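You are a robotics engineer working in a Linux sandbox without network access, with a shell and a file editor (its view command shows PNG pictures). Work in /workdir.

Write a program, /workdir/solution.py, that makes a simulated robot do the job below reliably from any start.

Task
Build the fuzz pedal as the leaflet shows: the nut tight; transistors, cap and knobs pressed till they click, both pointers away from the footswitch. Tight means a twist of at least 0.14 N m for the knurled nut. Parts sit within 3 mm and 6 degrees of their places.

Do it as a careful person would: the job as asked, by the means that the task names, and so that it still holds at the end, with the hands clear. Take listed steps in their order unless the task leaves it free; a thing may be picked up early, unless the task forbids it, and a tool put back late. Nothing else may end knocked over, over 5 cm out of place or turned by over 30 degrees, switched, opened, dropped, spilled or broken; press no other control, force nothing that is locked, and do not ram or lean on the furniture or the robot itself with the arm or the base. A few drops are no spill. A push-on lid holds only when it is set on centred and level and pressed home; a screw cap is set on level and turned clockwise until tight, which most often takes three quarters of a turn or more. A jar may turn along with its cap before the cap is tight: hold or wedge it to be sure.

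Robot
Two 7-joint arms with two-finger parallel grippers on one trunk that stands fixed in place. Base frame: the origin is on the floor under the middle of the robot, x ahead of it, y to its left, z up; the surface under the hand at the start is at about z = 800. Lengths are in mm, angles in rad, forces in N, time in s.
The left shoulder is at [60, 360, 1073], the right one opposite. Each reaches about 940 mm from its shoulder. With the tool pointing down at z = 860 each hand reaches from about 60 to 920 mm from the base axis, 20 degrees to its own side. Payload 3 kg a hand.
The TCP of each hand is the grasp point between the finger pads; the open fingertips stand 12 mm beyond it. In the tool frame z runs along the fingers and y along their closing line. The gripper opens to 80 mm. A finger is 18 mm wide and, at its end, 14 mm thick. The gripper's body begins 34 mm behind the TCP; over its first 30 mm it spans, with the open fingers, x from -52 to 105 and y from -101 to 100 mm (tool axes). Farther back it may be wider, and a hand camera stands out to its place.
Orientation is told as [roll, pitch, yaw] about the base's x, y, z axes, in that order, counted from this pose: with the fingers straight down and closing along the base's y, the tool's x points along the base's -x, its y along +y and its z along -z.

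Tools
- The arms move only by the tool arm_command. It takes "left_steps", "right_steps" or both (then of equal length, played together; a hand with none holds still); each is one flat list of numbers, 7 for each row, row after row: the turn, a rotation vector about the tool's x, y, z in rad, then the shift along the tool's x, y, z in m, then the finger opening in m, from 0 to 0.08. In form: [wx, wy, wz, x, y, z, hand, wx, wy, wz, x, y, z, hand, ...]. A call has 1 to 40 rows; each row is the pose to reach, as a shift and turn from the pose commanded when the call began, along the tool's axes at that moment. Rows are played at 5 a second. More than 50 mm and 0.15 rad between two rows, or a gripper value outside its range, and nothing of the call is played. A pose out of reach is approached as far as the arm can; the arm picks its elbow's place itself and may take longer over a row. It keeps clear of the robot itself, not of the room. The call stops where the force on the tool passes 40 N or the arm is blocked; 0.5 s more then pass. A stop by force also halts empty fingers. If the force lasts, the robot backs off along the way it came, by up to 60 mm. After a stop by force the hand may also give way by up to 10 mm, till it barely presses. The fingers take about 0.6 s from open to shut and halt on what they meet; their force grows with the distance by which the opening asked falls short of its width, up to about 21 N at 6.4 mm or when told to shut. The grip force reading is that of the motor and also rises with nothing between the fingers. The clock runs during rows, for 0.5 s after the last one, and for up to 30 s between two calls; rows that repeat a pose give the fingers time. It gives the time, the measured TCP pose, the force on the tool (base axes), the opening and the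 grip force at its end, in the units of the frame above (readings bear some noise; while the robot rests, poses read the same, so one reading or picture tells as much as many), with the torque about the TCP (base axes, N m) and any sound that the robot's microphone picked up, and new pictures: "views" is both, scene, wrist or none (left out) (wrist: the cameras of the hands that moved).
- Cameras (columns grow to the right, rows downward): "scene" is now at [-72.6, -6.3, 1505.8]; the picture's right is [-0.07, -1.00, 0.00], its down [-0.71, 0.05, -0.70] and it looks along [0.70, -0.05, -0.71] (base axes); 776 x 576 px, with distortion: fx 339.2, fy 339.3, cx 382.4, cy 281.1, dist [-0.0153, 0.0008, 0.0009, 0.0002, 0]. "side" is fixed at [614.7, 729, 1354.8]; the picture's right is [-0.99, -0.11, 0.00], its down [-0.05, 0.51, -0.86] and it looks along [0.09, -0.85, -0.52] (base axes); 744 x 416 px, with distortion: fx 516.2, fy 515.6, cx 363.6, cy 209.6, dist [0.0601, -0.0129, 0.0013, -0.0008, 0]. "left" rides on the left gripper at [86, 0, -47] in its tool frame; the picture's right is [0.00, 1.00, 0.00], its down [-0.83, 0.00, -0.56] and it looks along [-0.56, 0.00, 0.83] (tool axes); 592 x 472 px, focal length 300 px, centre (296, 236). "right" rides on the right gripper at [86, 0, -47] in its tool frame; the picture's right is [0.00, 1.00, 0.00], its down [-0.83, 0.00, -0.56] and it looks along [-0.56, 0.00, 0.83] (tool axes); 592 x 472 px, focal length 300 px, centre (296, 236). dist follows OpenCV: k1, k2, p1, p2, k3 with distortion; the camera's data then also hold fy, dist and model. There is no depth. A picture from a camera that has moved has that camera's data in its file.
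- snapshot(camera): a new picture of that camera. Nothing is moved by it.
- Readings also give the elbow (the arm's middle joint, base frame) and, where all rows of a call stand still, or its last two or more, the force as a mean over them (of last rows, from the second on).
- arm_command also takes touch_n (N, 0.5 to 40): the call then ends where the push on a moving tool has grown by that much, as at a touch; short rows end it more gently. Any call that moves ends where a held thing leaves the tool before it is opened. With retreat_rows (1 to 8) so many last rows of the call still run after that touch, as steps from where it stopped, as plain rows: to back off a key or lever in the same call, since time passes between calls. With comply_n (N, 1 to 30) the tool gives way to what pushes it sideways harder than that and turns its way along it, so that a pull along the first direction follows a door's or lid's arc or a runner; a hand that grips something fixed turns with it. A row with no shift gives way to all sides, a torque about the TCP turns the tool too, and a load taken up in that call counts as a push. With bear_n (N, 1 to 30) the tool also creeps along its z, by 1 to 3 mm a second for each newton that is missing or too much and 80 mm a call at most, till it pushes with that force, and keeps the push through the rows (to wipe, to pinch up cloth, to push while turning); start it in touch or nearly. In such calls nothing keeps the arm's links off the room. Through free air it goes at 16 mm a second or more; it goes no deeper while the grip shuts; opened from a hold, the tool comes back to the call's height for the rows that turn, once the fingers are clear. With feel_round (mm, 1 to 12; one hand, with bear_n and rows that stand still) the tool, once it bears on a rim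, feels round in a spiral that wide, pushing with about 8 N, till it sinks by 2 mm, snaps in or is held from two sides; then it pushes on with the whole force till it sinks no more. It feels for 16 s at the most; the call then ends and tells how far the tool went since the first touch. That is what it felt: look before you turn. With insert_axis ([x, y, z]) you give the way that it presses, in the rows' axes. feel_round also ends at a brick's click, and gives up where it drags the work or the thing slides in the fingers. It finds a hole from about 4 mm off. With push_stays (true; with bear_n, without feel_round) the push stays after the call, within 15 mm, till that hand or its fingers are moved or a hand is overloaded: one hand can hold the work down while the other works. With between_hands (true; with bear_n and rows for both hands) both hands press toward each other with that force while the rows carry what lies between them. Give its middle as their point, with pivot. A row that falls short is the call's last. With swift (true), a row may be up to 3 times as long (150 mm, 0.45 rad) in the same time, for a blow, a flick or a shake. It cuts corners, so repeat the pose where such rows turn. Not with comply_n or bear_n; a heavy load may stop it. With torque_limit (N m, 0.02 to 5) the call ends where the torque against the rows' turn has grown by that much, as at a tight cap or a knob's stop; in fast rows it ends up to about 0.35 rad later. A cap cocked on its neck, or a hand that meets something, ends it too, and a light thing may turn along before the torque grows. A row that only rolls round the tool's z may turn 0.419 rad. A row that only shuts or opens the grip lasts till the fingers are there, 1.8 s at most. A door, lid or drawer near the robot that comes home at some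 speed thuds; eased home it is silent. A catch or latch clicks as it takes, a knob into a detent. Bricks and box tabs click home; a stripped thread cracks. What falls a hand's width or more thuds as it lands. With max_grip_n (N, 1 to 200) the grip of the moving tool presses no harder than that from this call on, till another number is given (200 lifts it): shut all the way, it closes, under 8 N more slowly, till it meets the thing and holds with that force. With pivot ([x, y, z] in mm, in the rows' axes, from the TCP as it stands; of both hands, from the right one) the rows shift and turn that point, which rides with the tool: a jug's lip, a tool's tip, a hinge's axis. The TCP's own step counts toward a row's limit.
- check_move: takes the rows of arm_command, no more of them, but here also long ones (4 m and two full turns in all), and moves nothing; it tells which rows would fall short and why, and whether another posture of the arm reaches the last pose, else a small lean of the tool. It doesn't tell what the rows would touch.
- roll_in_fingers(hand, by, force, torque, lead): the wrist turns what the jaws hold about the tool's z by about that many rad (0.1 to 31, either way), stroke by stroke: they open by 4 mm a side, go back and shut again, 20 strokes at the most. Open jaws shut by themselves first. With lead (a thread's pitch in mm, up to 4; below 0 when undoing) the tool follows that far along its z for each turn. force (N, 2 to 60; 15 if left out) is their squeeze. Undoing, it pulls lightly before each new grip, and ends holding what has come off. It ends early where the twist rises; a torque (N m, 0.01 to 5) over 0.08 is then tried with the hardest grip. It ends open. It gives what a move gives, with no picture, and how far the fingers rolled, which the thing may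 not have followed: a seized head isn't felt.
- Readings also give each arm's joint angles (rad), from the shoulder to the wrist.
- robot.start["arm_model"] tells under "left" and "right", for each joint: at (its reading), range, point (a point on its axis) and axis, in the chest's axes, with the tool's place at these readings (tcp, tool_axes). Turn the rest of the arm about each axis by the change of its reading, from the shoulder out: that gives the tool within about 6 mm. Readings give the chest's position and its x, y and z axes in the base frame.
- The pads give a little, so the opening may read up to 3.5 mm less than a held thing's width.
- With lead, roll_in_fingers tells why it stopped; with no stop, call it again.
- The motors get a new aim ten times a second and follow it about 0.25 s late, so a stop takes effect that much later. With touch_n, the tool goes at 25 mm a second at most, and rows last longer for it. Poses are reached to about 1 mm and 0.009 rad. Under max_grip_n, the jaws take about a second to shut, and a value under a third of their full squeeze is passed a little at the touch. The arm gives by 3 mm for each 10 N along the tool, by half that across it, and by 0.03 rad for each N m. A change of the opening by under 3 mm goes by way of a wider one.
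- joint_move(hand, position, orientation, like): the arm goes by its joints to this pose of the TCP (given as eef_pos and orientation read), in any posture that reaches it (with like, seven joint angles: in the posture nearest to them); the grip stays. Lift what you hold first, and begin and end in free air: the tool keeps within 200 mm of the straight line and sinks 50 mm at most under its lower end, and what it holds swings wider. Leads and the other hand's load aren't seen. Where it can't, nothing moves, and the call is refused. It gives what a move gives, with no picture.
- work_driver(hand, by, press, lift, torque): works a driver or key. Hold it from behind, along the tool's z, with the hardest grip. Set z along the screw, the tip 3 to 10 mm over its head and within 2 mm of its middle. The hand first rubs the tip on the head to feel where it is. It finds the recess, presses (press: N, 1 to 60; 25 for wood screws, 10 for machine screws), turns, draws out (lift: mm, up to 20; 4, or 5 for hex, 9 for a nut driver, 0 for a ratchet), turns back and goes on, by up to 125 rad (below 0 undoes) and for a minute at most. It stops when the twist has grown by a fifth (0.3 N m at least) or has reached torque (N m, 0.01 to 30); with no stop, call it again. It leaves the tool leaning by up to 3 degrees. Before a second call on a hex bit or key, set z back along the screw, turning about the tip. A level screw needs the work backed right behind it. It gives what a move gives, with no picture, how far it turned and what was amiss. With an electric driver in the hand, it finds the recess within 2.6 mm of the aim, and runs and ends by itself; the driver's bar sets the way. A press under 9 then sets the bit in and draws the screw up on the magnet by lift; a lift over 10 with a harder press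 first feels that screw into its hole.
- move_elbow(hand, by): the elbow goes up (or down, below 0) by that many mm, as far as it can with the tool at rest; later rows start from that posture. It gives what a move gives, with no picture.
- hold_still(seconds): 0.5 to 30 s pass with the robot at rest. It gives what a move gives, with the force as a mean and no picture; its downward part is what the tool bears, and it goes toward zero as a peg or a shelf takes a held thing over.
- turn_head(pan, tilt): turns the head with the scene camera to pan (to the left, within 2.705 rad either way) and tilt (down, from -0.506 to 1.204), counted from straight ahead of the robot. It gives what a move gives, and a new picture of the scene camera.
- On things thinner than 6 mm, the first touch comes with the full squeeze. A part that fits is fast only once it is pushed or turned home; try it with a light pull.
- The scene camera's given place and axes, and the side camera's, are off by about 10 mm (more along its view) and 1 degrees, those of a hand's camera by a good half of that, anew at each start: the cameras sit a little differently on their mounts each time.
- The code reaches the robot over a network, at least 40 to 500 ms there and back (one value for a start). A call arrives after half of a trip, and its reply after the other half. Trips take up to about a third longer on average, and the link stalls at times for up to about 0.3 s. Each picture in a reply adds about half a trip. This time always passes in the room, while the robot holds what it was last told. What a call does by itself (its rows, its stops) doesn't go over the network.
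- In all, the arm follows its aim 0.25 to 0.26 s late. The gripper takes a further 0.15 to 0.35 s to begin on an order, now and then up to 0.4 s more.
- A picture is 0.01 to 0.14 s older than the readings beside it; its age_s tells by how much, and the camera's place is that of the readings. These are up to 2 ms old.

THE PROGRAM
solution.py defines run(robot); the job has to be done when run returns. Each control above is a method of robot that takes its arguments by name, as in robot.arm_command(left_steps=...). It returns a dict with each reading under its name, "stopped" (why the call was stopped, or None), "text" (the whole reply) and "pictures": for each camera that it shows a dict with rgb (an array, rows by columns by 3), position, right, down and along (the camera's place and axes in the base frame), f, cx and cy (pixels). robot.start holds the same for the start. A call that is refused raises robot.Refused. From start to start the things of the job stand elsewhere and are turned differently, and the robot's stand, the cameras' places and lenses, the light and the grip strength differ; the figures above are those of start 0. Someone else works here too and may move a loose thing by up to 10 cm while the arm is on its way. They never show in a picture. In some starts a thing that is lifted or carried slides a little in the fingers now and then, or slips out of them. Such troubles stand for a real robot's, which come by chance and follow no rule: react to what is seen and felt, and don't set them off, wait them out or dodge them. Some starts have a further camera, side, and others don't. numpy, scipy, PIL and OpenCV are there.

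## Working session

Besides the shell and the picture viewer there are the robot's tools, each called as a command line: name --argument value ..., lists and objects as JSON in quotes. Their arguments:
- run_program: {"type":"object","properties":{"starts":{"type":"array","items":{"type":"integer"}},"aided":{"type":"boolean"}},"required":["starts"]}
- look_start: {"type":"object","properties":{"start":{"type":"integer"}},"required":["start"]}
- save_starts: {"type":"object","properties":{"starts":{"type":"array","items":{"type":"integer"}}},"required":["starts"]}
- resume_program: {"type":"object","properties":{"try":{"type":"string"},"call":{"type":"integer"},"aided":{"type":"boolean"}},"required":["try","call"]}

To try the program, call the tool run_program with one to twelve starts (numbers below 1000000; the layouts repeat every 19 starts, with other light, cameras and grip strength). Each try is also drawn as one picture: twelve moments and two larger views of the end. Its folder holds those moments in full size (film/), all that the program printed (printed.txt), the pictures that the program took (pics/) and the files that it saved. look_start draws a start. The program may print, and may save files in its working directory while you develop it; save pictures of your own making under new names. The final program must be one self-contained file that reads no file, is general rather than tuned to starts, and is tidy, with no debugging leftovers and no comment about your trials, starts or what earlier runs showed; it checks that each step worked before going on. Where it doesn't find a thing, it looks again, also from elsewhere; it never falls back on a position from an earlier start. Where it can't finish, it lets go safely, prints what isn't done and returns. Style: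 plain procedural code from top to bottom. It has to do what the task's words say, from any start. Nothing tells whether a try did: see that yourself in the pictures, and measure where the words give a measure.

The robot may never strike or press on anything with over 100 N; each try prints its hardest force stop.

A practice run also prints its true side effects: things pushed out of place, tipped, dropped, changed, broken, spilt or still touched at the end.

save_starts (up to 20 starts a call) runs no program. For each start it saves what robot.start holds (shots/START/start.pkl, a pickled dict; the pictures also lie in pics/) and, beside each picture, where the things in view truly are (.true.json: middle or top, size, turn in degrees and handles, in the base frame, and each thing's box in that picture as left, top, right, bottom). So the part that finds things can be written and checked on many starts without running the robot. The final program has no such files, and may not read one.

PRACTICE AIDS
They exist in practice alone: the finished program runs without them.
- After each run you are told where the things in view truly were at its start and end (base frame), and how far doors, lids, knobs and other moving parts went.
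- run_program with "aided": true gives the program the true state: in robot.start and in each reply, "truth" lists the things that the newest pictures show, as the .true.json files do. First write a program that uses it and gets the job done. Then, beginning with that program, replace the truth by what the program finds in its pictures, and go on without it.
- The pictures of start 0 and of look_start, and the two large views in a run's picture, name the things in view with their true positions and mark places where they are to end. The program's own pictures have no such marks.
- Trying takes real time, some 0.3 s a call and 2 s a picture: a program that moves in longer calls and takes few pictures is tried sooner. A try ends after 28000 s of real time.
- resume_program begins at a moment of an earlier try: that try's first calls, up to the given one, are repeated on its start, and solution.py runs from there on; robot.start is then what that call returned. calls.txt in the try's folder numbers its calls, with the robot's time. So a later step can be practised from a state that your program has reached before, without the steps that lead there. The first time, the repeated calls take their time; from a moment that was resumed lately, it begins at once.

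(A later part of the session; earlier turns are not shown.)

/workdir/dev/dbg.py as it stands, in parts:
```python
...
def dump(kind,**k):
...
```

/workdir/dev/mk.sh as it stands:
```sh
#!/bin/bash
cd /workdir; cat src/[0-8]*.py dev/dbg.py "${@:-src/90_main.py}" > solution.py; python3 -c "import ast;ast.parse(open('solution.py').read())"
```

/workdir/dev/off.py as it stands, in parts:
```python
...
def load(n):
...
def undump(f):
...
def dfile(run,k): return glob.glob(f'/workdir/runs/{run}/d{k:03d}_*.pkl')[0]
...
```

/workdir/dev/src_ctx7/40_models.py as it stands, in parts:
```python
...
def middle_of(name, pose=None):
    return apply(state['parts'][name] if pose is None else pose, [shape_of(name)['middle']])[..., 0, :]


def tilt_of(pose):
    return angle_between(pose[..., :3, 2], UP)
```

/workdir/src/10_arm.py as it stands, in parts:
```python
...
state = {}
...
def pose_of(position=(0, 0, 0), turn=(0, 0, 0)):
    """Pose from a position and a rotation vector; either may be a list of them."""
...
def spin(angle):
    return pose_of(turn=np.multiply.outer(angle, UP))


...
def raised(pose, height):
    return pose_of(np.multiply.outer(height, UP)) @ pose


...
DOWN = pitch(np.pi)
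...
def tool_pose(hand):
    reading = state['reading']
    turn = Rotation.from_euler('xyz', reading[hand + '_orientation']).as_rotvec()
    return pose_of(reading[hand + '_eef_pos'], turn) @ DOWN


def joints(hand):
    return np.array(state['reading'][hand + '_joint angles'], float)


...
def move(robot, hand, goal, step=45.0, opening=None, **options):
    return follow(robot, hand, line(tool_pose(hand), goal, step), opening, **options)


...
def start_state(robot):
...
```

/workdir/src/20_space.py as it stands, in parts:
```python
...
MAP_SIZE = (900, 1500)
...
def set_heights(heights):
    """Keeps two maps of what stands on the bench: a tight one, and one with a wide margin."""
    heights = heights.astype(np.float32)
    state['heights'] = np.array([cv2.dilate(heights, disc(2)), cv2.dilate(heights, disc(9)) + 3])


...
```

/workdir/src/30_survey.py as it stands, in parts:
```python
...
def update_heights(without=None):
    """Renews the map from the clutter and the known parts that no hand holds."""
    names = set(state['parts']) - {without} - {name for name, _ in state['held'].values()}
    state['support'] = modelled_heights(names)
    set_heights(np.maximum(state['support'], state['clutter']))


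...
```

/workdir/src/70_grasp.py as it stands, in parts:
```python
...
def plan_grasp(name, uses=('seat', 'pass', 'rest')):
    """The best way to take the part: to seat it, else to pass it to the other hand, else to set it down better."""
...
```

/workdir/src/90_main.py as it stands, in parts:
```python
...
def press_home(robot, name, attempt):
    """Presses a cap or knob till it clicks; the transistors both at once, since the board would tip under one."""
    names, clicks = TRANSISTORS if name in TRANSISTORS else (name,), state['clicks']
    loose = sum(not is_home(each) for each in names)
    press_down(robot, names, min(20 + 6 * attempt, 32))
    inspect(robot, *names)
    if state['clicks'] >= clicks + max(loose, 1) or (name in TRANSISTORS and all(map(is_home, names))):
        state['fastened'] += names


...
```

```bash
cd /workdir; W=140 dev/L 034_start138 'roll\|elbow\|STEP.* 0$\|grip\| over\|assembly' | sed 's/stopped in row//; s/transistor/T/g'; dev/L 034_start138 | grep elbow | wc -l;  dev/L 034_start138 | grep elbow | head -8; tail -2 runs/034_start138/log.txt
```

```text
125 survey [('base', 665, 50, 846, 0), ('cove', 569, -107, 828, 0), ('boar', 710, -50, 840, 0), ('blue', 726, 329, 808, 0), ('crea', 783, 31
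167 locate base [665.3 49.9 846. ] tilt 0 yaw -0.1 [ 0.7 0.92 4154.79] off [ 0.2 -0.1 0. ] TRUE [665.0, 50.0, 846.0] y-90.0 t0
228 locate cap [ 683.7 -146.7 818.5] tilt 0 yaw -2.6 [ 0.59 0.81 296.37] off [-0.4 0.4 -0. ] TRUE [684.0, -147.0, 818.0] y27.0 t0
228 ASIDE cap 8.799619548216217
255 run-in [ 1.4 -0.18 0.15] [-0. -0.1 -0.4] None
256 down None 1.83
262 set down cap [-46.52 86.54 -2.55 -0.1 ] 0.8 1
273 run-in [-0.14 -0.92 0. ] [-0.1 0.1 0.2] None
304 locate board [709.8 -50.4 839.9] tilt 0 yaw 0.0 [ 0.75 0.8 1921.57] off [ 0.2 -0.4 -0.1] TRUE [710.0, -50.0, 840.0] y-90.0 t0
304 plan board ('left', 'seat', 0.1, 48.2, 61, 0)
340 run-in [ 0.66 -0.7 0. ] [ 0.1 -0. 0.1] None
342 down None 1.64
354 in hand [ 0.02 0.31 -0.41] [-0.2 -0.3 -0.1] [0.53 0.41 0.36 0.47 0.39] 46.7 [697.4 49.8 869.2] TRUE [697.0, 50.0, 869.0] y-90.0 t0
360 run-in [0.05 1.48 0. ] [-0.1 0.2 -0.2] None
364 lowered  14 TOUCH [-0.05 -0.76 1.11] TRUE [698.0, 49.0, 846.0] y-90.0 t1
380 inspect board [-0.3 -0.3 0.8] [ 0. -0. -0.1] [ 0.75 0.8 1899.24] True TRUE [697.0, 49.0, 846.0] y-90.0 t0
396 locate T 1 [542.3 163.7 808. ] tilt 0 yaw -123.0 [ 0.72 0.58 143.65] off [-0.1 -0.3 0. ] TRUE [542.0, 164.0, 808.0] y89.0 t0
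396 plan T 1 ('left', 'seat', 0.1, 9.2, 23, 0)
412 run-in [-0.89 0.41 0. ] [ 0. -0.1 -0. ] None
413 down None 0.85
423 in hand [-0.1 0.01 0.07] [-0. 1.2 0. ] [0.61 0.27 0.32 0.31 0.47] 8.7 [682.3 62.5 858.1] TRUE [682.0, 62.0, 858.0] y95.0 t0
429 run-in [-0.55 -0.43 0. ] [ 0.1 0.5 -0.2] None
433 lowered  12 TOUCH [0.45 0.43 0.59] TRUE [682.0, 64.0, 843.0] y95.0 t1
447 inspect board [0. 0.3 0.8] [-0.2 -0.1 -0.4] [ 0.77 0.79 1800.96] True TRUE [698.0, 49.0, 846.0] y-91.0 t0
447 inspect T 1 [ 0.3 -0.6 1.3] [ 2.1 -1.4 -123. ] [ 0.79 0.72 197.49] True TRUE [682.0, 64.0, 843.0] y95.0 t1
467 locate T 2 [554. 46.7 808. ] tilt 0 yaw -4.3 [ 0.71 0.54 132.34] off [ 0. -0.5 0. ] TRUE [554.0, 47.0, 808.0] y-89.0 t0
467 plan T 2 ('right', 'seat', 0.5, 9.2, 23, 6)
495 STEP fit_part T 2 1
528 locate T 2 [554. 46.8 808.4] tilt 1 yaw -4.9 [ 0.76 0.58 153.99] off [-0. 0.1 0.4] TRUE [554.0, 47.0, 808.0] y-89.0 t0
550 inspect board [-0.2 -0.2 0.8] [-0.2 -0. -0.7] [ 0.76 0.8 1879.87] True TRUE [698.0, 49.0, 846.0] y-91.0 t0
550 inspect T 1 [ 0.1 -0.6 1.4] [ 1.2 -0.5 -119.2] [ 0.75 0.7 183.87] True TRUE [682.0, 64.0, 843.0] y95.0 t1
550 plan T 2 ('left', 'seat', 0.8, 9.2, 19, 4)
571 run-in [ 0.83 0.05 -0. ] [0.1 0.1 0. ] None
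572 down None 1.54
585 in hand [-0.29 0.03 0.63] [ 0. 1.3 -0. ] [0.44 0.58 0.29 0.49 0.49] 8.1 [682.1 34.7 857.1] TRUE [682.0, 35.0, 857.0] y-2.0 t1
591 run-in [ 0.31 -0.01 0. ] [ 0. 0. -0.] None
593 lowered  6 (TOUCH [0.34 0.49 1.79] TRUE [682.0, 36.0, 844.0] y-2.0 t1
608 inspect board [-0.5 0.5 1.1] [-0.2 0.1 -0.1] [ 0.76 0.82 1854.05] True TRUE [697.0, 50.0, 846.0] y-90.0 t0
608 inspect T 1 [ 0.5 -1.1 1.6] [ -0.1 -3.1 -115.3] [ 0.76 0.74 191.57] True TRUE [682.0, 64.0, 843.0] y96.0 t0
608 inspect T 2 [0.2 0.3 3. ] [-1.1 0.6 77.4] [ 0.77 0.79 209.47] False TRUE [681.0, 36.0, 844.0] y-2.0 t1
608 STEP fit_part T 2 2
627 locate T 2 [681.4 35.8 844.5] tilt 0 yaw 83.5 [ 0.74 0.73 186.19] off [-0.3 0.2 -0.1] TRUE [681.0, 36.0, 844.0] y-2.0 t1
643 inspect board [-0.7 -0.1 0.8] [-0.1 -0.2 -0.4] [ 0.75 0.76 1647.5 ] True TRUE [697.0, 50.0, 846.0] y-90.0 t0
643 inspect T 1 [ 0.1 -0.4 1.4] [ 1.6 -0.6 -109.9] [ 0.77 0.78 210.05] True TRUE [682.0, 64.0, 843.0] y96.0 t0
643 plan T 2 ('left', 'seat', 0.2, 9.2, 23, 1)
659 run-in [-0.05 -0.9 0. ] [-0. -0.1 0.1] None
660 down None 1.07
669 in hand [ 0.03 -0.01 1.02] [ 0. 0.6 -0. ] [0.48 0.47 0.4 0.42 0.45] 8.6 [682. 35.9 857.3] TRUE [681.0, 36.0, 857.0] y3.0 t1
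675 run-in [ 0.2 -0.31 0. ] [-0.2 -0.2 0.2] None
678 lowered  14 TOUCH [-0.13 0.23 0.28] TRUE [681.0, 36.0, 843.0] y3.0 t0
697 inspect board [-0.7 -0.6 0.8] [-0.1 0.1 -1.2] [ 0.78 0.8 1808.48] True TRUE [697.0, 49.0, 846.0] y-91.0 t0
697 inspect T 1 [-0. -0.5 1.2] [ -0.3 -0.2 -115.5] [ 0.77 0.73 195.92] True TRUE [682.0, 64.0, 843.0] y95.0 t0
697 inspect T 2 [-0.1 0.4 1.1] [ 0.9 0.5 94.1] [ 0.77 0.76 200.72] True TRUE [681.0, 36.0, 843.0] y2.0 t0
697 press ('T 1', 'T 2') right (array([[0. , 0.67]]), 1.107335778262848e-09)
722 run-in [-0.31 0.15 0. ] [-0.2 0.2 -0.1] None
729 heard: snap, snap
729 pressed None [ 0.31 0.25 -9.14] [-3.0, -1.9, 13.2]
757 inspect board [-0.6 -0.2 0.5] [ 0. 0.1 -1. ] [ 0.73 0.77 1606.83] True TRUE [697.0, 49.0, 846.0] y-91.0 t0
757 inspect T 1 [ 0.4 -0.7 -4.3] [ 0.8 -2.5 -104.8] [ 0.72 0.73 180.47] True TRUE [682.0, 64.0, 837.0] y94.0 t0
757 inspect T 2 [-0.8 0.1 -4.3] [ 1.4 4. 77.1] [ 0.69 0.69 163.83] True TRUE [681.0, 36.0, 837.0] y2.0 t1
786 locate battery [ 834.9 -107.1 815.4] tilt 27 yaw -152.8 [ 0.69 0.69 675.68] off [-0.3 -0.2 0.1] TRUE [835.0, -107.0, 816.0] y27.0 t27
786 plan battery ('right', 'rest', 5.2, 48.3, 62, 8)
814 run-in [0.04 0.22 0.02] [ 0.1 -0. -0. ] None
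816 down None 1.11
822 set down battery [32.74 99.89 -3.08 0.32] 1.2 8
832 run-in [-0.45 0.13 0. ] [-0.3 0.2 0.1] None
838 STEP fit_part battery 1
862 locate battery [705.1 163.1 820. ] tilt 0 yaw -106.0 [ 0.65 0.78 722.71] off [ 7.9 -0.9 -3.6] TRUE [705.0, 163.0, 820.0] y75.0 t0
890 inspect board [-0.5 0.1 0.6] [-0.2 0.1 -1. ] [ 0.74 0.83 1849.71] True TRUE [697.0, 49.0, 846.0] y-91.0 t0
890 inspect T 1 [ 0.1 -1.4 -4.2] [ -2.7 -2.8 -94.1] [ 0.68 0.71 160.8 ] True TRUE [682.0, 64.0, 837.0] y94.0 t0
890 inspect T 2 [-0.1 -0.6 -4.5] [-2.6 4. 74.5] [ 0.71 0.71 170.39] True TRUE [681.0, 36.0, 837.0] y2.0 t1
890 plan battery ('left', 'seat', 0.4, 48.3, 62, 7)
912 run-in [ 0.13 0.22 -0. ] [-0. -0. -0.1] None
913 down None 0.8
929 in hand [-0.01 0.13 -0.74] [-0.3 -1. -0. ] [0.69 0.37 0.57 0.35 0.5 ] 48.3 [638.8 51.1 849.4] TRUE [639.0, 51.0, 849.0] y-90.0 t0
935 run-in [0.22 0.01 0. ] [ 0.1 -0.3 -0.3] None
939 lowered  11 TOUCH [ 0.05 -1.41 1.13] TRUE [637.0, 48.0, 829.0] y-90.0 t1
953 inspect board [-0.7 0.1 0.7] [-0.3 0.1 -1. ] [ 0.74 0.8 1729.2 ] True TRUE [697.0, 49.0, 846.0] y-91.0 t0
953 inspect T 1 [ 0. -1. -4.4] [ -1.9 -2. -89.1] [ 0.7 0.78 181.57] True TRUE [682.0, 64.0, 837.0] y94.0 t0
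953 inspect T 2 [ 0.5 -0.4 -4.3] [-3.4 1.4 75.1] [ 0.7 0.75 178.31] True TRUE [681.0, 36.0, 837.0] y2.0 t1
953 inspect battery [-0.8 1. -0.2] [1.1 0.1 0.5] [ 0.71 0.78 784.74] True TRUE [637.0, 49.0, 828.0] y-90.0 t0
978 locate cover [ 569.3 -107.3 828.3] tilt 0 yaw -85.0 [ 0.86 0.77 3069.01] off [ 0.3 -0.3 -0.1] TRUE [569.0, -107.0, 829.0] y-175.0 t0
978 plan cover ('right', 'seat', 1.6, 58.2, 74, 6)
1000 run-in [-0.24 -0.03 0.02] [-0.1 0.4 -0.1] None
1001 down None 0.78
1016 in hand [-0.47 -1.33 0.23] [ 3.2 -0.1 -0.3] [0.59 0.59 0.43 0.24 0.34] 58.0 [665.8 50.2 862.5] TRUE [666.0, 50.0, 864.0] y-90.0 t7
1022 run-in [-0.18 -0.5 0. ] [-0.2 -0.2 -0. ]  1 (TOUCH
1022 lowered  1 (TOUCH [ 0.18 0.5 16.93] TRUE [666.0, 50.0, 855.0] y-90.0 t3
1023 in hand [ 0.18 -0.2 -0.11] [ 2.3 -0.1 0.1] [0.82 0.82 0.79 0.26 0.27] 58.2 [665.6 48.5 865.4] TRUE [666.0, 49.0, 866.0] y-90.0 t3
1030 run-in [-0.21 -0.07 0. ] [ 0. -0.2 0.2] None
1034 lowered None [-0.59 -0.2 -0.28] TRUE [666.0, 49.0, 837.0] y-90.0 t1
1060 inspect cover [-0.1 -0.2 -0. ] [ 0.1 -0.2 -0.3] [ 0.75 0.78 2586.45] True TRUE [666.0, 49.0, 837.0] y-90.0 t0
1076 locate nut [548.8 328. 804.9] tilt 0 yaw 2.8 [ 0.82 0.66 370.5 ] off [-0.2 -0.1 -0. ] TRUE [549.0, 328.0, 805.0] y17.0 t0
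1076 plan nut ('left', 'seat', 0.5, 21.5, 35, 0)
1093 run-in [-0.18 -0.62 -0. ] [-0.1 0. 0.4] None
1094 down None 1.15
1106 in hand [0.19 0.08 0.24] [ 0.2 -0.2 0. ] [0.84 0.46 0.41 0.44 0.66] 21.1 [607.5 48.9 883.5] TRUE [608.0, 49.0, 884.0] y3.0 t0
1112 run-in [0.5 0.26 0. ] [ 0.1 -0.1 -0. ] None
1114 lowered  5 (TOUCH [-0.5 0.04 5.21] TRUE [605.0, 49.0, 870.0] y3.0 t0
1115 in hand [ 0.1 0.11 -0.34] [0.1 0.1 0. ] [0.85 0.46 0.39 0.44 0.68] 21.1 [605.9 48.2 885.1] TRUE [606.0, 48.0, 885.0] y3.0 t0
1121 run-in [ 0.1 -0.09 0. ] [ 0. 0.1 -0. ] None
1123 lowered  3 (TOUCH [-0.12 0.07 6.05] TRUE [607.0, 49.0, 871.0] y3.0 t0
1124 in hand [ 0.06 -0.29 -0.19] [-0.1 0.1 0. ] [0.85 0.44 0.33 0.44 0.71] 21.1 [606.1 49.2 884.6] TRUE [607.0, 49.0, 884.0] y3.0 t0
1130 run-in [-0.03 0.54 0. ] [-0.2 -0.3 -0. ] None
1132 lowered  5 (TOUCH [ 0.13 -0.14 5.94] TRUE [605.0, 49.0, 871.0] y3.0 t0
1133 in hand [ 0.02 0.46 -0.28] [0.2 0. 0. ] [0.83 0.45 0.33 0.44 0.68] 21.1 [604.7 49. 884.4] TRUE [605.0, 49.0, 884.0] y2.0 t0
1139 run-in [ 0.02 -0.34 0. ] [ 0. 0.1 -0. ] None
1141 lowered  7 (TOUCH [-0.63 0.03 0.42] TRUE [605.0, 49.0, 865.0] y2.0 t0
1157 inspect nut [-0.3 0.3 -0. ] [ 0.5 0.2 -9.1] [ 0.81 0.44 229.31] True TRUE [605.0, 49.0, 865.0] y2.0 t0
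1172 run-in [1.43 0.23 0. ] [-0.2 0.2 0.1] None
1188 run-in [0.23 0.03 0. ] [-0.2 -0. -0.2] None
1204 run-in [0.03 0.93 0. ] [ 0.2 0.2 -0.3] None
1220 run-in [-0.27 -0.27 0. ] [ 0.1 -0.1 -0.2] None
1236 run-in [0.03 0.73 0. ] [-0.2 0.1 -0.3] None
1254 run-in [ 0.23 -0.87 0. ] [-0.2 -0.2 35.1] None
1262 run-in [0.33 0.83 0. ] [-0.1 -0.2 35.1] None
1271 run-in [ 0.03 -0.57 0. ] [-0.1 -0.2 35.1] None
1279 run-in [ 0.13 -0.47 0. ] [-0.1 -0.2 35.2] None
1287 run-in [-0.37 0.43 0. ] [-0.1 -0.1 35.2] None
1295 run-in [-0.97 -0.27 0. ] [-0.1 -0.1 35.2] None
1304 run-in [-0.47 -0.97 0. ] [ 0.1 -0.1 35.6] None
1313 run-in [-0.67 -0.27 0. ] [-0.1 -0.1 35.1] None
1321 run-in [-0.57 -0.07 0. ] [ 0.1 -0.2 35.1] None
1329 run-in [-0.27 0.33 0. ] [-0.1 -0.1 35.1] None
1337 run-in [ 0.13 -0.27 0. ] [-0.1 -0.1 35.1] None
1345 run-in [ 0.03 -0.17 0. ] [ 0.1 -0.2 35.1] None
1355 run-in [-0.57 -0.37 0. ] [-0.1 -0.1 35.1] None
1396 inspect nut [-0.1 -0.3 -3.2] [-0.4 0.6 -0.9] [ 0.84 0.43 232.53] True TRUE [605.0, 49.0, 862.0] y-115.0 t0
1396 STEP tighten_nut nut 1
1412 run-in [ 0.52 -0.09 0. ] [ 0.2 0.4 -0.2] None
1427 run-in [-0.18 0.71 0. ] [-0.2 -0. -0.2] None
1444 run-in [-0.28 0.71 0. ] [ 0.2 0.1 -0.3] None
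1459 run-in [ 0.12 -0.09 0. ] [ 0.1 0.1 -0.4] None
1474 run-in [ 0.42 -0.19 0. ] [ 0. 0. -0.3] None
1499 inspect nut [-0.3 -0.4 -5.7] [ 0.4 1.5 -5.2] [ 0.81 0.59 291.62] True TRUE [605.0, 49.0, 859.0] y-6.0 t0
1515 locate cap [618. 137.2 818.4] tilt 0 yaw -14.4 [ 0.78 0.88 390.52] off [-0.5 0.7 -1.2] TRUE [618.0, 137.0, 818.0] y-1.0 t0
1515 plan cap ('left', 'seat', 0.2, 22, 36, 1)
1535 run-in [-0.18 1.18 -0. ] [ 0. 0.2 -0.2] None
1537 down None 1.16
1550 in hand [ 0.2 -0.03 0.28] [ 0.1 -1.7 0. ] [0.78 0.75 0.32 0.75 0.66] 21.0 [605.2 49.8 900.9] TRUE [605.0, 50.0, 901.0] y-106.0 t1
1556 run-in [-0.16 -0.26 0. ] [-0.2 0.3 -0.1] None
1559 lowered None [-0.53 -0.16 -0.3 ] TRUE [605.0, 50.0, 880.0] y-106.0 t2
1561 heard: snap
1561 pressed  7 (TOUCH [-0.67 -0.28 -1.6 ]
1575 inspect cap [-0.4 -0. -0.7] [ -1. 0.4 -120.2] [ 0.76 0.75 320.41] True TRUE [605.0, 49.0, 878.0] y-106.0 t0
1591 locate cream knob [783. 318.1 808.5] tilt 0 yaw 163.1 [ 0.72 0.75 430.87] off [-0.3 0.1 0. ] TRUE [783.0, 318.0, 808.0] y73.0 t0
1591 plan cream knob ('left', 'seat', 0.3, 19.8, 34, 0)
1611 run-in [0.09 0.22 0. ] [0.1 0.1 0. ] None
1612 down None 1.16
1631 in hand [ 0.21 -0.1 -0.05] [ 0. -1.6 1.1] [0.63 0.24 0.29 0.63 0.5 ] 18.5 [719.2 63.1 889.3] TRUE [719.0, 63.0, 889.0] y-92.0 t0
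1637 run-in [-0.1 -0.1 0. ] [ 0.1 -0. 0.1] None
1639 lowered  6 (TOUCH [ 0.32 -0.77 7.17] TRUE [720.0, 63.0, 873.0] y-90.0 t1
1640 in hand [0.2 0.08 0.33] [ 0.1 0.1 -0.9] [0.64 0.46 0.25 0.69 0.5 ] 18.5 [719.9 62.3 888.6] TRUE [720.0, 63.0, 889.0] y-90.0 t2
1646 run-in [-0.17 0.46 0. ] [-0. 0.2 -0.2] None
1650 heard: snap
1650 lowered  15 TOUCH [-0.85 0.25 -0.55] TRUE [720.0, 64.0, 865.0] y-92.0 t2
1670 inspect cream knob [-0.4 -0.8 -0.4] [-2.7 -2.4 -3.5] [ 0.7 0.6 332.88] True TRUE [719.0, 63.0, 864.0] y-91.0 t0
1687 locate blue knob [726.2 328.9 808.5] tilt 0 yaw -0.1 [ 0.64 0.87 449.27] off [-0.3 0.1 -0. ] TRUE [726.0, 329.0, 808.0] y-89.0 t0
1687 plan blue knob ('left', 'seat', 0.3, 19.8, 34, 1)
1699 run-in [0.05 0.63 0. ] [0.1 0.2 0.1] None
1701 down None 0.85
1712 in hand [ 0.18 -0.04 -0.29] [ 0. 0.2 -0.9] [0.65 0.35 0.27 0.43 0.51] 18.1 [719.3 35.2 889.3] TRUE [719.0, 35.0, 889.0] y-91.0 t0
1718 run-in [0.08 0.42 0. ] [ 0.2 -0.1 0.4] None
1721 heard: snap
1721 lowered None [ 0.38 0.88 -0.44] TRUE [720.0, 34.0, 864.0] y-91.0 t0
1735 inspect blue knob [ 0.2 0.1 -1. ] [ 0.2 -1.4 0.5] [ 0.77 0.88 515.36] True TRUE [720.0, 34.0, 864.0] y-91.0 t0
1745 END None []
29
63 elbow right [-28. 64. 12.] [-17. 39. 4.] 0.2 1.3 [-0.08 0.62 0.59] [0.09 0.57 0.38]
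99 elbow right [-27. -70. 6.] [-23. -60. 4.] 0.4 1.1 [-0.58 -0.9 0.22] [-0.54 -0.89 0.19]
112 elbow left [ -9. -69. 16.] [ -6. -49. 8.] 0.5 1.3 [-0.32 0.78 0.62] [-0.2 0.73 0.44]
166 elbow left [-36. -70. 14.] [-24. -47. 6.] 0.3 1.3 [-0.1 0.58 0.65] [0.06 0.52 0.45]
244 elbow right [ 17. 104. 12.] [11. 56. 3.] 1.3 1.3 [ 0.13 -0.93 -0.3 ] [-0.05 -0.89 -0.17]
269 elbow left [-28. -72. 12.] [-19. -48. 5.] 0.6 1.3 [-0.21 0.51 0.61] [-0.04 0.46 0.43]
288 elbow left [-24. 65. 5.] [-20. 54. 3.] 0.6 1.1 [-0.55 -0.9 0.2 ] [-0.5 -0.89 0.17]
304 elbow right [-27. 54. 10.] [-18. 36. 4.] 0.4 1.3 [0.08 0.7 0.46] [0.2 0.67 0.32]
1735    dump 59 inspect real 2895
1745 END None []
```

```bash
cd /workdir; grep -n "limit\|travel\| over transistor 2" runs/034_start138/log.txt | grep -v roll | cut -c1-260; grep roll runs/034_start138/log.txt | sed 's/  */ /g' | cut -c1-150 | sed -n '4,8p;17,24p'
cat > dev/main_x.py <<'E'

def run(robot):
    start_state(robot); set_heights(np.full(MAP_SIZE, 900))
    hand='left'; goal=pose_of((680,60,960))@spin(0.5)@DOWN
    move(robot,hand,raised(goal,120)); move(robot,hand,goal)
    out={}
    def seq(tag,steps,**o):
        P=[tool_pose(hand)[:3,3]]; Q=[joints(hand)]
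        for s in steps:
            move(robot,hand,pose_of(s)@tool_pose(hand),4,**o); P.append(tool_pose(hand)[:3,3]); Q.append(joints(hand))
        out[tag]=(np.array(steps),np.array(P),np.array(Q))
    for k,t in ((1,'y'),(0,'x')):
        e=np.eye(3)[k]; seq(t,[.3*e]*7+[-.3*e]*12+[.3*e]*10)
    seq('down',[(0,0,-2)]*10,touch_n=4)
    seq('dy',[(0,.3,-2)]*6+[(0,-.3,-2)]*8,touch_n=4)
    move(robot,hand,goal)
    seq('dx',[(0,0,-2)]*3+[(.3,0,-2)]*6+[(-.3,0,-2)]*8,touch_n=4)
    seq('still',[(0,0,0)]*4,touch_n=4)
    pickle.dump(out,open('play.pkl','wb'))
    move(robot,hand,raised(goal,120))
E
dev/mk.sh dev/main_x.py
```

```text
92:495   over transistor 2 [0.59 0.33 3.75] 1.41
105:567   over transistor 2 [0.52 0.4  3.66] 0.27
128:654   over transistor 2 [ 0.71  0.82 54.  ] 0.11
1231 roll 4.2 0.08 None [605.5 49. 868.7] -2.552 [-0.04, 0.04, 0.02] [-0.9, -1.1, 3.4] 20.3
1246 roll 4.2 0.08 None [605.4 49.1 868.3] -2.552 [0.01, 0.06, 0.03] [-0.8, -0.7, 4.0] 20.8
1260 roll 4.2 0.08 None [605.3 48.3 868.8] -3.644 [-0.03, -0.03, 0.0] [-0.1, -0.9, 0.4] 21.1
1269 roll 4.2 0.08 None [605.6 49.7 869.7] -3.646 [-0.01, -0.02, -0.02] [0.3, 1.3, 0.5] 21.2
1276 roll 4.2 0.08 None [605.5 49.6 869.3] -3.644 [-0.01, 0.0, -0.03] [0.2, 0.2, 0.2] 20.9
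1351 roll 4.2 0.08 None [605.7 49.5 870. ] -3.648 [-0.01, 0.03, 0.01] [0.2, 0.1, -0.1] 20.8
1361 roll 4.2 0.08 None [605.7 49.2 869.4] -3.644 [0.04, 0.03, -0.02] [-0.2, 0.2, -0.3] 21.0
1421 roll 4.2 0.08 None [605.4 49. 869.1] -2.578 [0.01, 0.05, 0.02] [-1.6, 2.3, 3.3] 21.0
1437 roll 4.2 0.08 None [605.4 48.9 868.3] -2.571 [0.06, 0.04, -0.01] [-2.8, -1.1, 3.8] 20.4
1453 roll 4.2 0.08 None [605. 49.3 869. ] -2.566 [0.03, 0.03, 0.0] [-1.6, -2.0, 3.1] 20.7
1468 roll 4.2 0.08 stopped in row 21 TORQUE [605.1 49.2 869.3] -2.536 [0.0, -0.02, 0.05] [-0.8, -0.6, 0.3] 21.2
1484 roll 0.9 0.16999999999999998 stopped in row 7 (TORQUE [604.7 48.9 869.3] 1.044 [0.03, -0.03, -0.08] [0.8, 0.7, -0.2] 20.5
```

run_program --starts '[138]' --aided true

```text
start 138: the program ran to its end; ended at 105 s after 107 calls; force stops 0; side effects: none; picture: runs/035_start138/film.png
truly, at the start (base frame, mm): fuzz circuit board middle [709.0, -50.0, 840.0], turned -90.0 degrees; nine volt battery middle [835.0, -107.0, 816.0], turned 27.0 degrees; pedal cover middle [569.0, -107.0, 829.0], turned -175.0 degrees; germanium transistor middle [542.0, 164.0, 808.0], turned 89.0 degrees; germanium transistor middle [554.0, 47.0, 808.0], turned -89.0 degrees; knurled nut middle [549.0, 328.0, 805.0], turned 17.0 degrees; footswitch cap middle [684.0, -147.0, 818.0], turned 27.0 degrees; pointer knob middle [783.0, 318.0, 808.0], turned 73.0 degrees; pointer knob middle [726.0, 329.0, 808.0], turned -89.0 degrees; hook-up wire middle [810.0, 238.0, 802.0], turned -90.0 degrees; fuzz pedal leaflet middle [665.0, -435.0, 933.0], turned -90.0 degrees; pedal base middle [665.0, 50.0, 846.0], turned -90.0 degrees; pedal work board middle [665.0, 50.0, 810.0], turned -90.0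 degrees; soldering iron middle [915.0, 370.0, 848.0], turned -90.0 degrees; pedal circuit board middle [865.0, 240.0, 810.0], turned -90.0 degrees; cable tester out socket middle [872.0, 120.0, 842.0], turned to 0.0 degrees (shut 0.0, open 30.0)
truly, at the end (base frame, mm): fuzz circuit board middle [709.0, -50.0, 840.0], turned -90.0 degrees; nine volt battery middle [835.0, -107.0, 816.0], turned 27.0 degrees; pedal cover middle [569.0, -107.0, 829.0], turned -175.0 degrees; germanium transistor middle [542.0, 164.0, 808.0], turned 89.0 degrees; germanium transistor middle [554.0, 47.0, 808.0], turned -89.0 degrees; knurled nut middle [549.0, 328.0, 805.0], turned 17.0 degrees; footswitch cap middle [684.0, -147.0, 818.0], turned 27.0 degrees; pointer knob middle [783.0, 318.0, 808.0], turned 73.0 degrees; pointer knob middle [726.0, 329.0, 808.0], turned -89.0 degrees; pedal base middle [665.0, 50.0, 846.0], turned -90.0 degrees; pedal work board middle [665.0, 50.0, 810.0], turned -90.0 degrees; cable tester test button middle [862.0, 70.0, 842.0], slid to -0.0 (shut 0.0, open 3.0); cable tester in socket middle [871.0, 20.0, 842.0], turned to 0.0 degrees (shut 0.0, open 30.0); cable tester out socket middle [872.0, 120.0, 842.0], turned to 0.0 degrees (shut 0.0, open 30.0); cable tester middle [880.0, 70.0, 820.0], turned -90.0 degrees; jack plug middle [835.0, -50.0, 807.0], turned -78.0 degrees
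truly, parts that move: cable tester out socket turns from 0 (shut) to 30 (open) degrees: 0 at the start, 0 to 0 on the way, 0 at the end; cable tester test button slides from 0 (shut) to 3 (open) mm: -0 at the start, -0 to -0 on the way, -0 at the end; cable tester in socket turns from 0 (shut) to 30 (open) degrees: 0 at the start, 0 to 0 on the way, 0 at the end
```

```bash
cd /workdir; python3 - <<'E'
import pickle,numpy as np
np.set_printoptions(suppress=True,precision=1,linewidth=220)
o=pickle.load(open('runs/035_start138/play.pkl','rb'))
for t,(S,P,Q) in o.items():
    E=(P[1:]-P[0])-np.cumsum(S,0)
    print(t)
    for k in range(3): print('  ','xyz'[k],' '.join('%4.1f'%v for v in E[:,k]))
S,P,Q=o['down']; print((np.diff(Q,axis=0)*1000).round().astype(int).T)
E
sed -n '1,400p' runs/034_start138/calls.txt | grep -v "arm_command$\|snapshot$\|move_elbow$" | head -5; cat runs/034_start138/printed.txt; grep -n " 12[45][0-9] \|^12[45][0-9]" runs/034_start138/log.txt | cut -c1-200
```

```text
y
   x  0.3  0.2  0.2  0.2  0.2  0.2 -0.1 -0.3 -0.3 -0.5 -0.4 -0.4  0.3  0.2  0.2  0.3  0.1 -0.4 -0.1 -0.1 -0.1 -0.1 -0.1 -0.1 -0.1 -0.1 -0.1  0.5 -0.2
   y  1.5  1.3  2.4  2.0  1.7  1.4  1.9  2.1  2.4  1.4  1.8  2.1  1.6  1.7  2.0  1.1  1.3  1.0  1.5  1.2  0.9  1.5  2.8  2.3  2.0  1.7  1.4  1.7  2.2
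   z -0.9 -1.7 -2.7 -2.5 -2.5 -2.5 -3.6 -2.7 -2.7 -2.5 -2.5 -2.5 -2.7 -3.7 -3.7 -3.8 -2.8 -3.5 -3.1 -3.1 -3.1 -3.3 -3.6 -3.5 -3.5 -3.5 -3.5 -3.4 -3.4
x
   x -0.3 -0.6  0.6  0.1 -0.2 -0.5  0.2 -0.5 -0.2  0.1  0.4  0.7  0.5  0.3  0.5  0.2  0.0 -0.2  0.0 -0.3 -0.6  0.1 -0.2 -0.2 -0.4 -0.7 -0.1  0.2  0.5
   y  0.0 -0.1  0.2 -0.1 -0.1 -0.2 -0.8 -0.2 -0.2 -0.2 -0.2 -0.2 -0.7 -0.3 -0.5 -0.9 -1.2 -0.6 -0.7 -0.7 -0.7  0.3  0.2 -0.5 -0.5 -0.5  0.2 -0.5  0.1
   z  0.0  0.0  0.0  0.9  0.8  0.8 -0.2 -0.1 -0.1 -0.1 -0.1 -0.1  0.9  0.9  0.7  0.0  0.2  0.3  0.2  0.2  0.2  0.3  0.2  0.4  0.4  0.4  0.3  0.4  0.3
down
   x -1.5 -1.5 -0.8  0.0 -0.6  0.2 -0.1 -0.7 -0.6 -0.5
   y  0.0  0.0 -0.4  0.5 -0.6  0.4  0.3 -0.4 -0.4 -0.4
   z -0.4 -0.2 -0.6  0.1 -0.2 -0.2  1.0 -0.6  0.6  0.1
dy
   x -0.1 -0.8 -0.7  0.1 -0.6 -0.2  0.4  1.3  0.3  0.4 -0.4 -0.3  0.4  0.3
   y -0.4  0.2 -0.3  0.2  0.6  0.5  1.6  0.9  0.5  0.8  0.2  0.7  0.0  0.7
   z  0.1 -0.1  0.0  0.2 -0.1 -0.6 -0.7  0.3  0.1  0.1 -0.2 -0.2  0.1  0.0
dx
   x  0.1  0.3 -1.3 -1.0 -1.1 -1.0 -1.2 -1.5 -0.3 -0.4 -0.2 -0.6 -0.3 -0.6 -0.7 -0.4 -0.1
   y -0.3 -0.3 -0.3 -0.2 -0.2 -0.9 -0.9 -0.7 -0.6 -0.2 -0.7 -0.2 -0.5 -1.1 -0.7 -1.0 -0.9
   z -0.2 -0.1  0.0 -0.1 -0.8  0.0 -0.5 -0.7 -0.6 -0.1  0.4 -0.4 -0.4 -0.4 -0.9 -1.4 -0.5
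still
   x  0.0  0.0 -0.1  0.0
   y  0.0  0.0  0.0  0.0
   z  0.0  0.0  0.0  0.0
[[ 0  0  2 -2  2 -2  0  2  0  0]
 [-2  4  5  2  2  5  0  3  2  3]
 [ 0  0 -2  0  0  0  0 -2  0  0]
 [ 8  0  0 -1  3 -2  2  4  0  1]
 [ 0  0  0  0 -2  0  0  0  0 -2]
 [-7 -3 -4 -1 -6 -3 -2 -7 -2 -3]
 [ 2  0  0  0  2 -2  0  2  0  0]]
The pedal is built.
258:1241   grip left 21.5 20.8 33.8
259:1246    roll 4.2 0.08 None [605.4  49.1 868.3] -2.552 [0.01, 0.06, 0.03] [-0.8, -0.7, 4.0] 20.8
260:1254    run-in [ 0.23 -0.87  0.  ] [-0.2 -0.2 35.1] None
261:1259   grip left 21.5 21.1 33.7
```

```bash
cd /workdir; awk '$2>1214 && $2<1263 {printf "%s:%s ", $1,$2}' runs/034_start138/calls.txt; echo; grep assembly runs/034_start138/log.txt | sed 's/  */ /g' | cut -c1-75 | awk 'NR%2==0'; ls runs/034_start138/pics | wc -l; cat > dev/t_x.py <<'E'
exec(open('/workdir/dev/off.py').read())
np.set_printoptions(suppress=True,precision=2,linewidth=220)
log=lambda *a:None
d=undump(dfile('034_start138',2)); update_heights(); print(middle_of('cap'),np.degrees(tilt_of(state['parts']['cap'])))
h=state['heights'][0]
im=cv2.applyColorMap(np.uint8(np.clip((h-800)*1.0,0,255)),cv2.COLORMAP_JET)[::-1,::-1][100:750,250:1300]
cv2.imwrite('dev/m.png',cv2.resize(im,None,fx=.6,fy=.6))
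print(plan_grasp('cap'))
E
OMP_NUM_THREADS=1 python3 dev/t_x.py | cut -c1-100 | head -3
```

```text
573:1214.2 574:1216.2 575:1219.0 576:1220.3 577:1221.3 578:1224.5 579:1226.0 580:1231.0 581:1232.7 582:1235.5 583:1236.8 584:1237.8 585:1240.0 586:1241.5 587:1246.5 588:1248.3 589:1249.8 590:1254.5 591:1255.5 592:1257.8 593:1259.3 594:1260.3 595:1261.9 596:1262.8 
447 assembly 0.68 [-0. -0. -0.] [665.4 49.4 812. ] -0.4 TRUE [665.0, 50.0, 
608 assembly 0.71 [-0.1 -0.6 -0. ] [665.1 49.2 812. ] -0.3 TRUE [665.0, 50.
697 assembly 0.66 [-0.2 0. 0. ] [665.1 49.8 812. ] -0.1 TRUE [665.0, 50.0, 
890 assembly 0.72 [-0.4 -0.4 -0.3] [665. 49.2 812. ] -0.3 TRUE [665.0, 50.0
1060 assembly 0.76 [ 0.4 -0.4 -0.4] [665.7 48.8 812. ] -0.1 TRUE [665.0, 49
1396 assembly 0.82 [0.2 0.9 0. ] [665.8 49.4 812. ] 0.6 TRUE [665.0, 48.0, 
1575 assembly 0.83 [ 0.1 -0.1 -0.3] [665.8 48.5 812.1] -1.0 TRUE [665.0, 48
1735 assembly 0.82 [ 0.4 -0.2 -0.3] [665.9 48.8 812. ] -1.0 TRUE [665.0, 48
360
[ 684.1  -147.08  818.46] 1.9090959104164224e-06
None
```

View /workdir/dev/m.png

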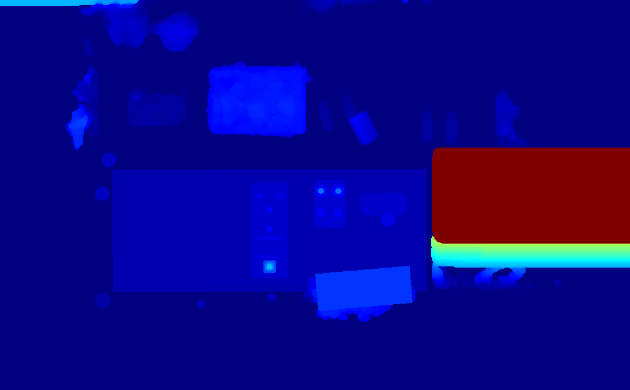

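```bash
cd /workdir; ls; wc -l src/*.py; cat dev/mk.sh; cat dev/L; cat dev/dbg.py
```

```text
dev
pics
runs
shots
solution.py
src
start0
  237 src/10_arm.py
  186 src/20_space.py
  172 src/30_survey.py
   96 src/40_models.py
  144 src/50_fit.py
  194 src/60_find.py
  169 src/65_track.py
  151 src/70_grasp.py
  229 src/80_handle.py
  137 src/90_main.py
 1715 total
#!/bin/bash
cd /workdir; cat src/[0-8]*.py dev/dbg.py "${@:-src/90_main.py}" > solution.py; python3 -c "import ast;ast.parse(open('solution.py').read())"
#!/bin/bash
# L run [grep -v pattern] : short log
d=$(ls -d /workdir/runs/*$1 | tail -1); grep -v "spot\|dump${2:+\\|$2}" $d/log.txt | sed 's/np.float64//g; s/  */ /g' | cut -c1-${W:-170}


import pickle, time, os
KIND={'pedal base':'base','fuzz circuit board':'board','pedal cover':'cover','nine volt battery':'battery','germanium transistor':'transistor','knurled nut':'nut','footswitch cap':'cap','pointer knob':'knob'}
_T0=time.time(); _N=[0]
def log(*a):
    a=[(x[:18]+('TOUCH' if 'force on the tool changed' in x else 'TORQUE' if 'torque grew' in x else x[18:90]) if isinstance(x,str) and x.startswith('stopped') else x) for x in a]
    with open('log.txt','a') as f, np.printoptions(suppress=True,precision=2,legacy='1.25'): print(int(state['reading']['time_s']),*a,file=f)
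def dump(kind,**k):
    _N[0]+=1
    def slim(x):
        if isinstance(x,list): return [slim(y) for y in x]
        if isinstance(x,dict) and 'rgb' in x: return {**{a:b for a,b in x.items() if a not in('rgb','layer','features')},'jpg':cv2.imencode('.jpg',x['rgb'][:,:,::-1],[1,97])[1]}
        return x
    st={a:b for a,b in state.items() if a not in('heights','random','reading','clutter','doubts','solid','support')}
    st['clutter']=np.uint16(state['clutter'][::2,::2]*10); st['reading']={a:b for a,b in state['reading'].items() if a!='pictures'}
    import gzip
    with gzip.open(f"d{_N[0]:03d}_{kind}_{k.get('name','').replace(' ','')}.pkl",'wb',1) as f: pickle.dump({'state':st,**{a:slim(b) for a,b in k.items()}},f)
    log('   dump',_N[0],kind,'real',int(time.time()-_T0))
def truth(name):
    t=state['reading'].get('truth')
    if not t: return ''
    t=[x for x in (t['things'] if isinstance(t,dict) else t) if KIND.get(x['name'],'#') in name]
    if not t: return 'TRUE unseen'
    c=middle_of(name) if name in state['parts'] else np.zeros(3); x=min(t,key=lambda x:np.linalg.norm(c-x['centre']))
    return f"TRUE {x['centre']} y{x['yaw']} t{x['tilt']}"
def restore(robot,f):
    import gzip
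    d=pickle.load(gzip.open(f,'rb')); state.clear(); state.update(d['state']); state['clutter']=np.kron(state['clutter']/10,np.ones((2,2))).astype(np.float32)
    state['doubts']=[]; state['random']=np.random.default_rng(0); take_reading(robot.start); update_heights(); return d
```

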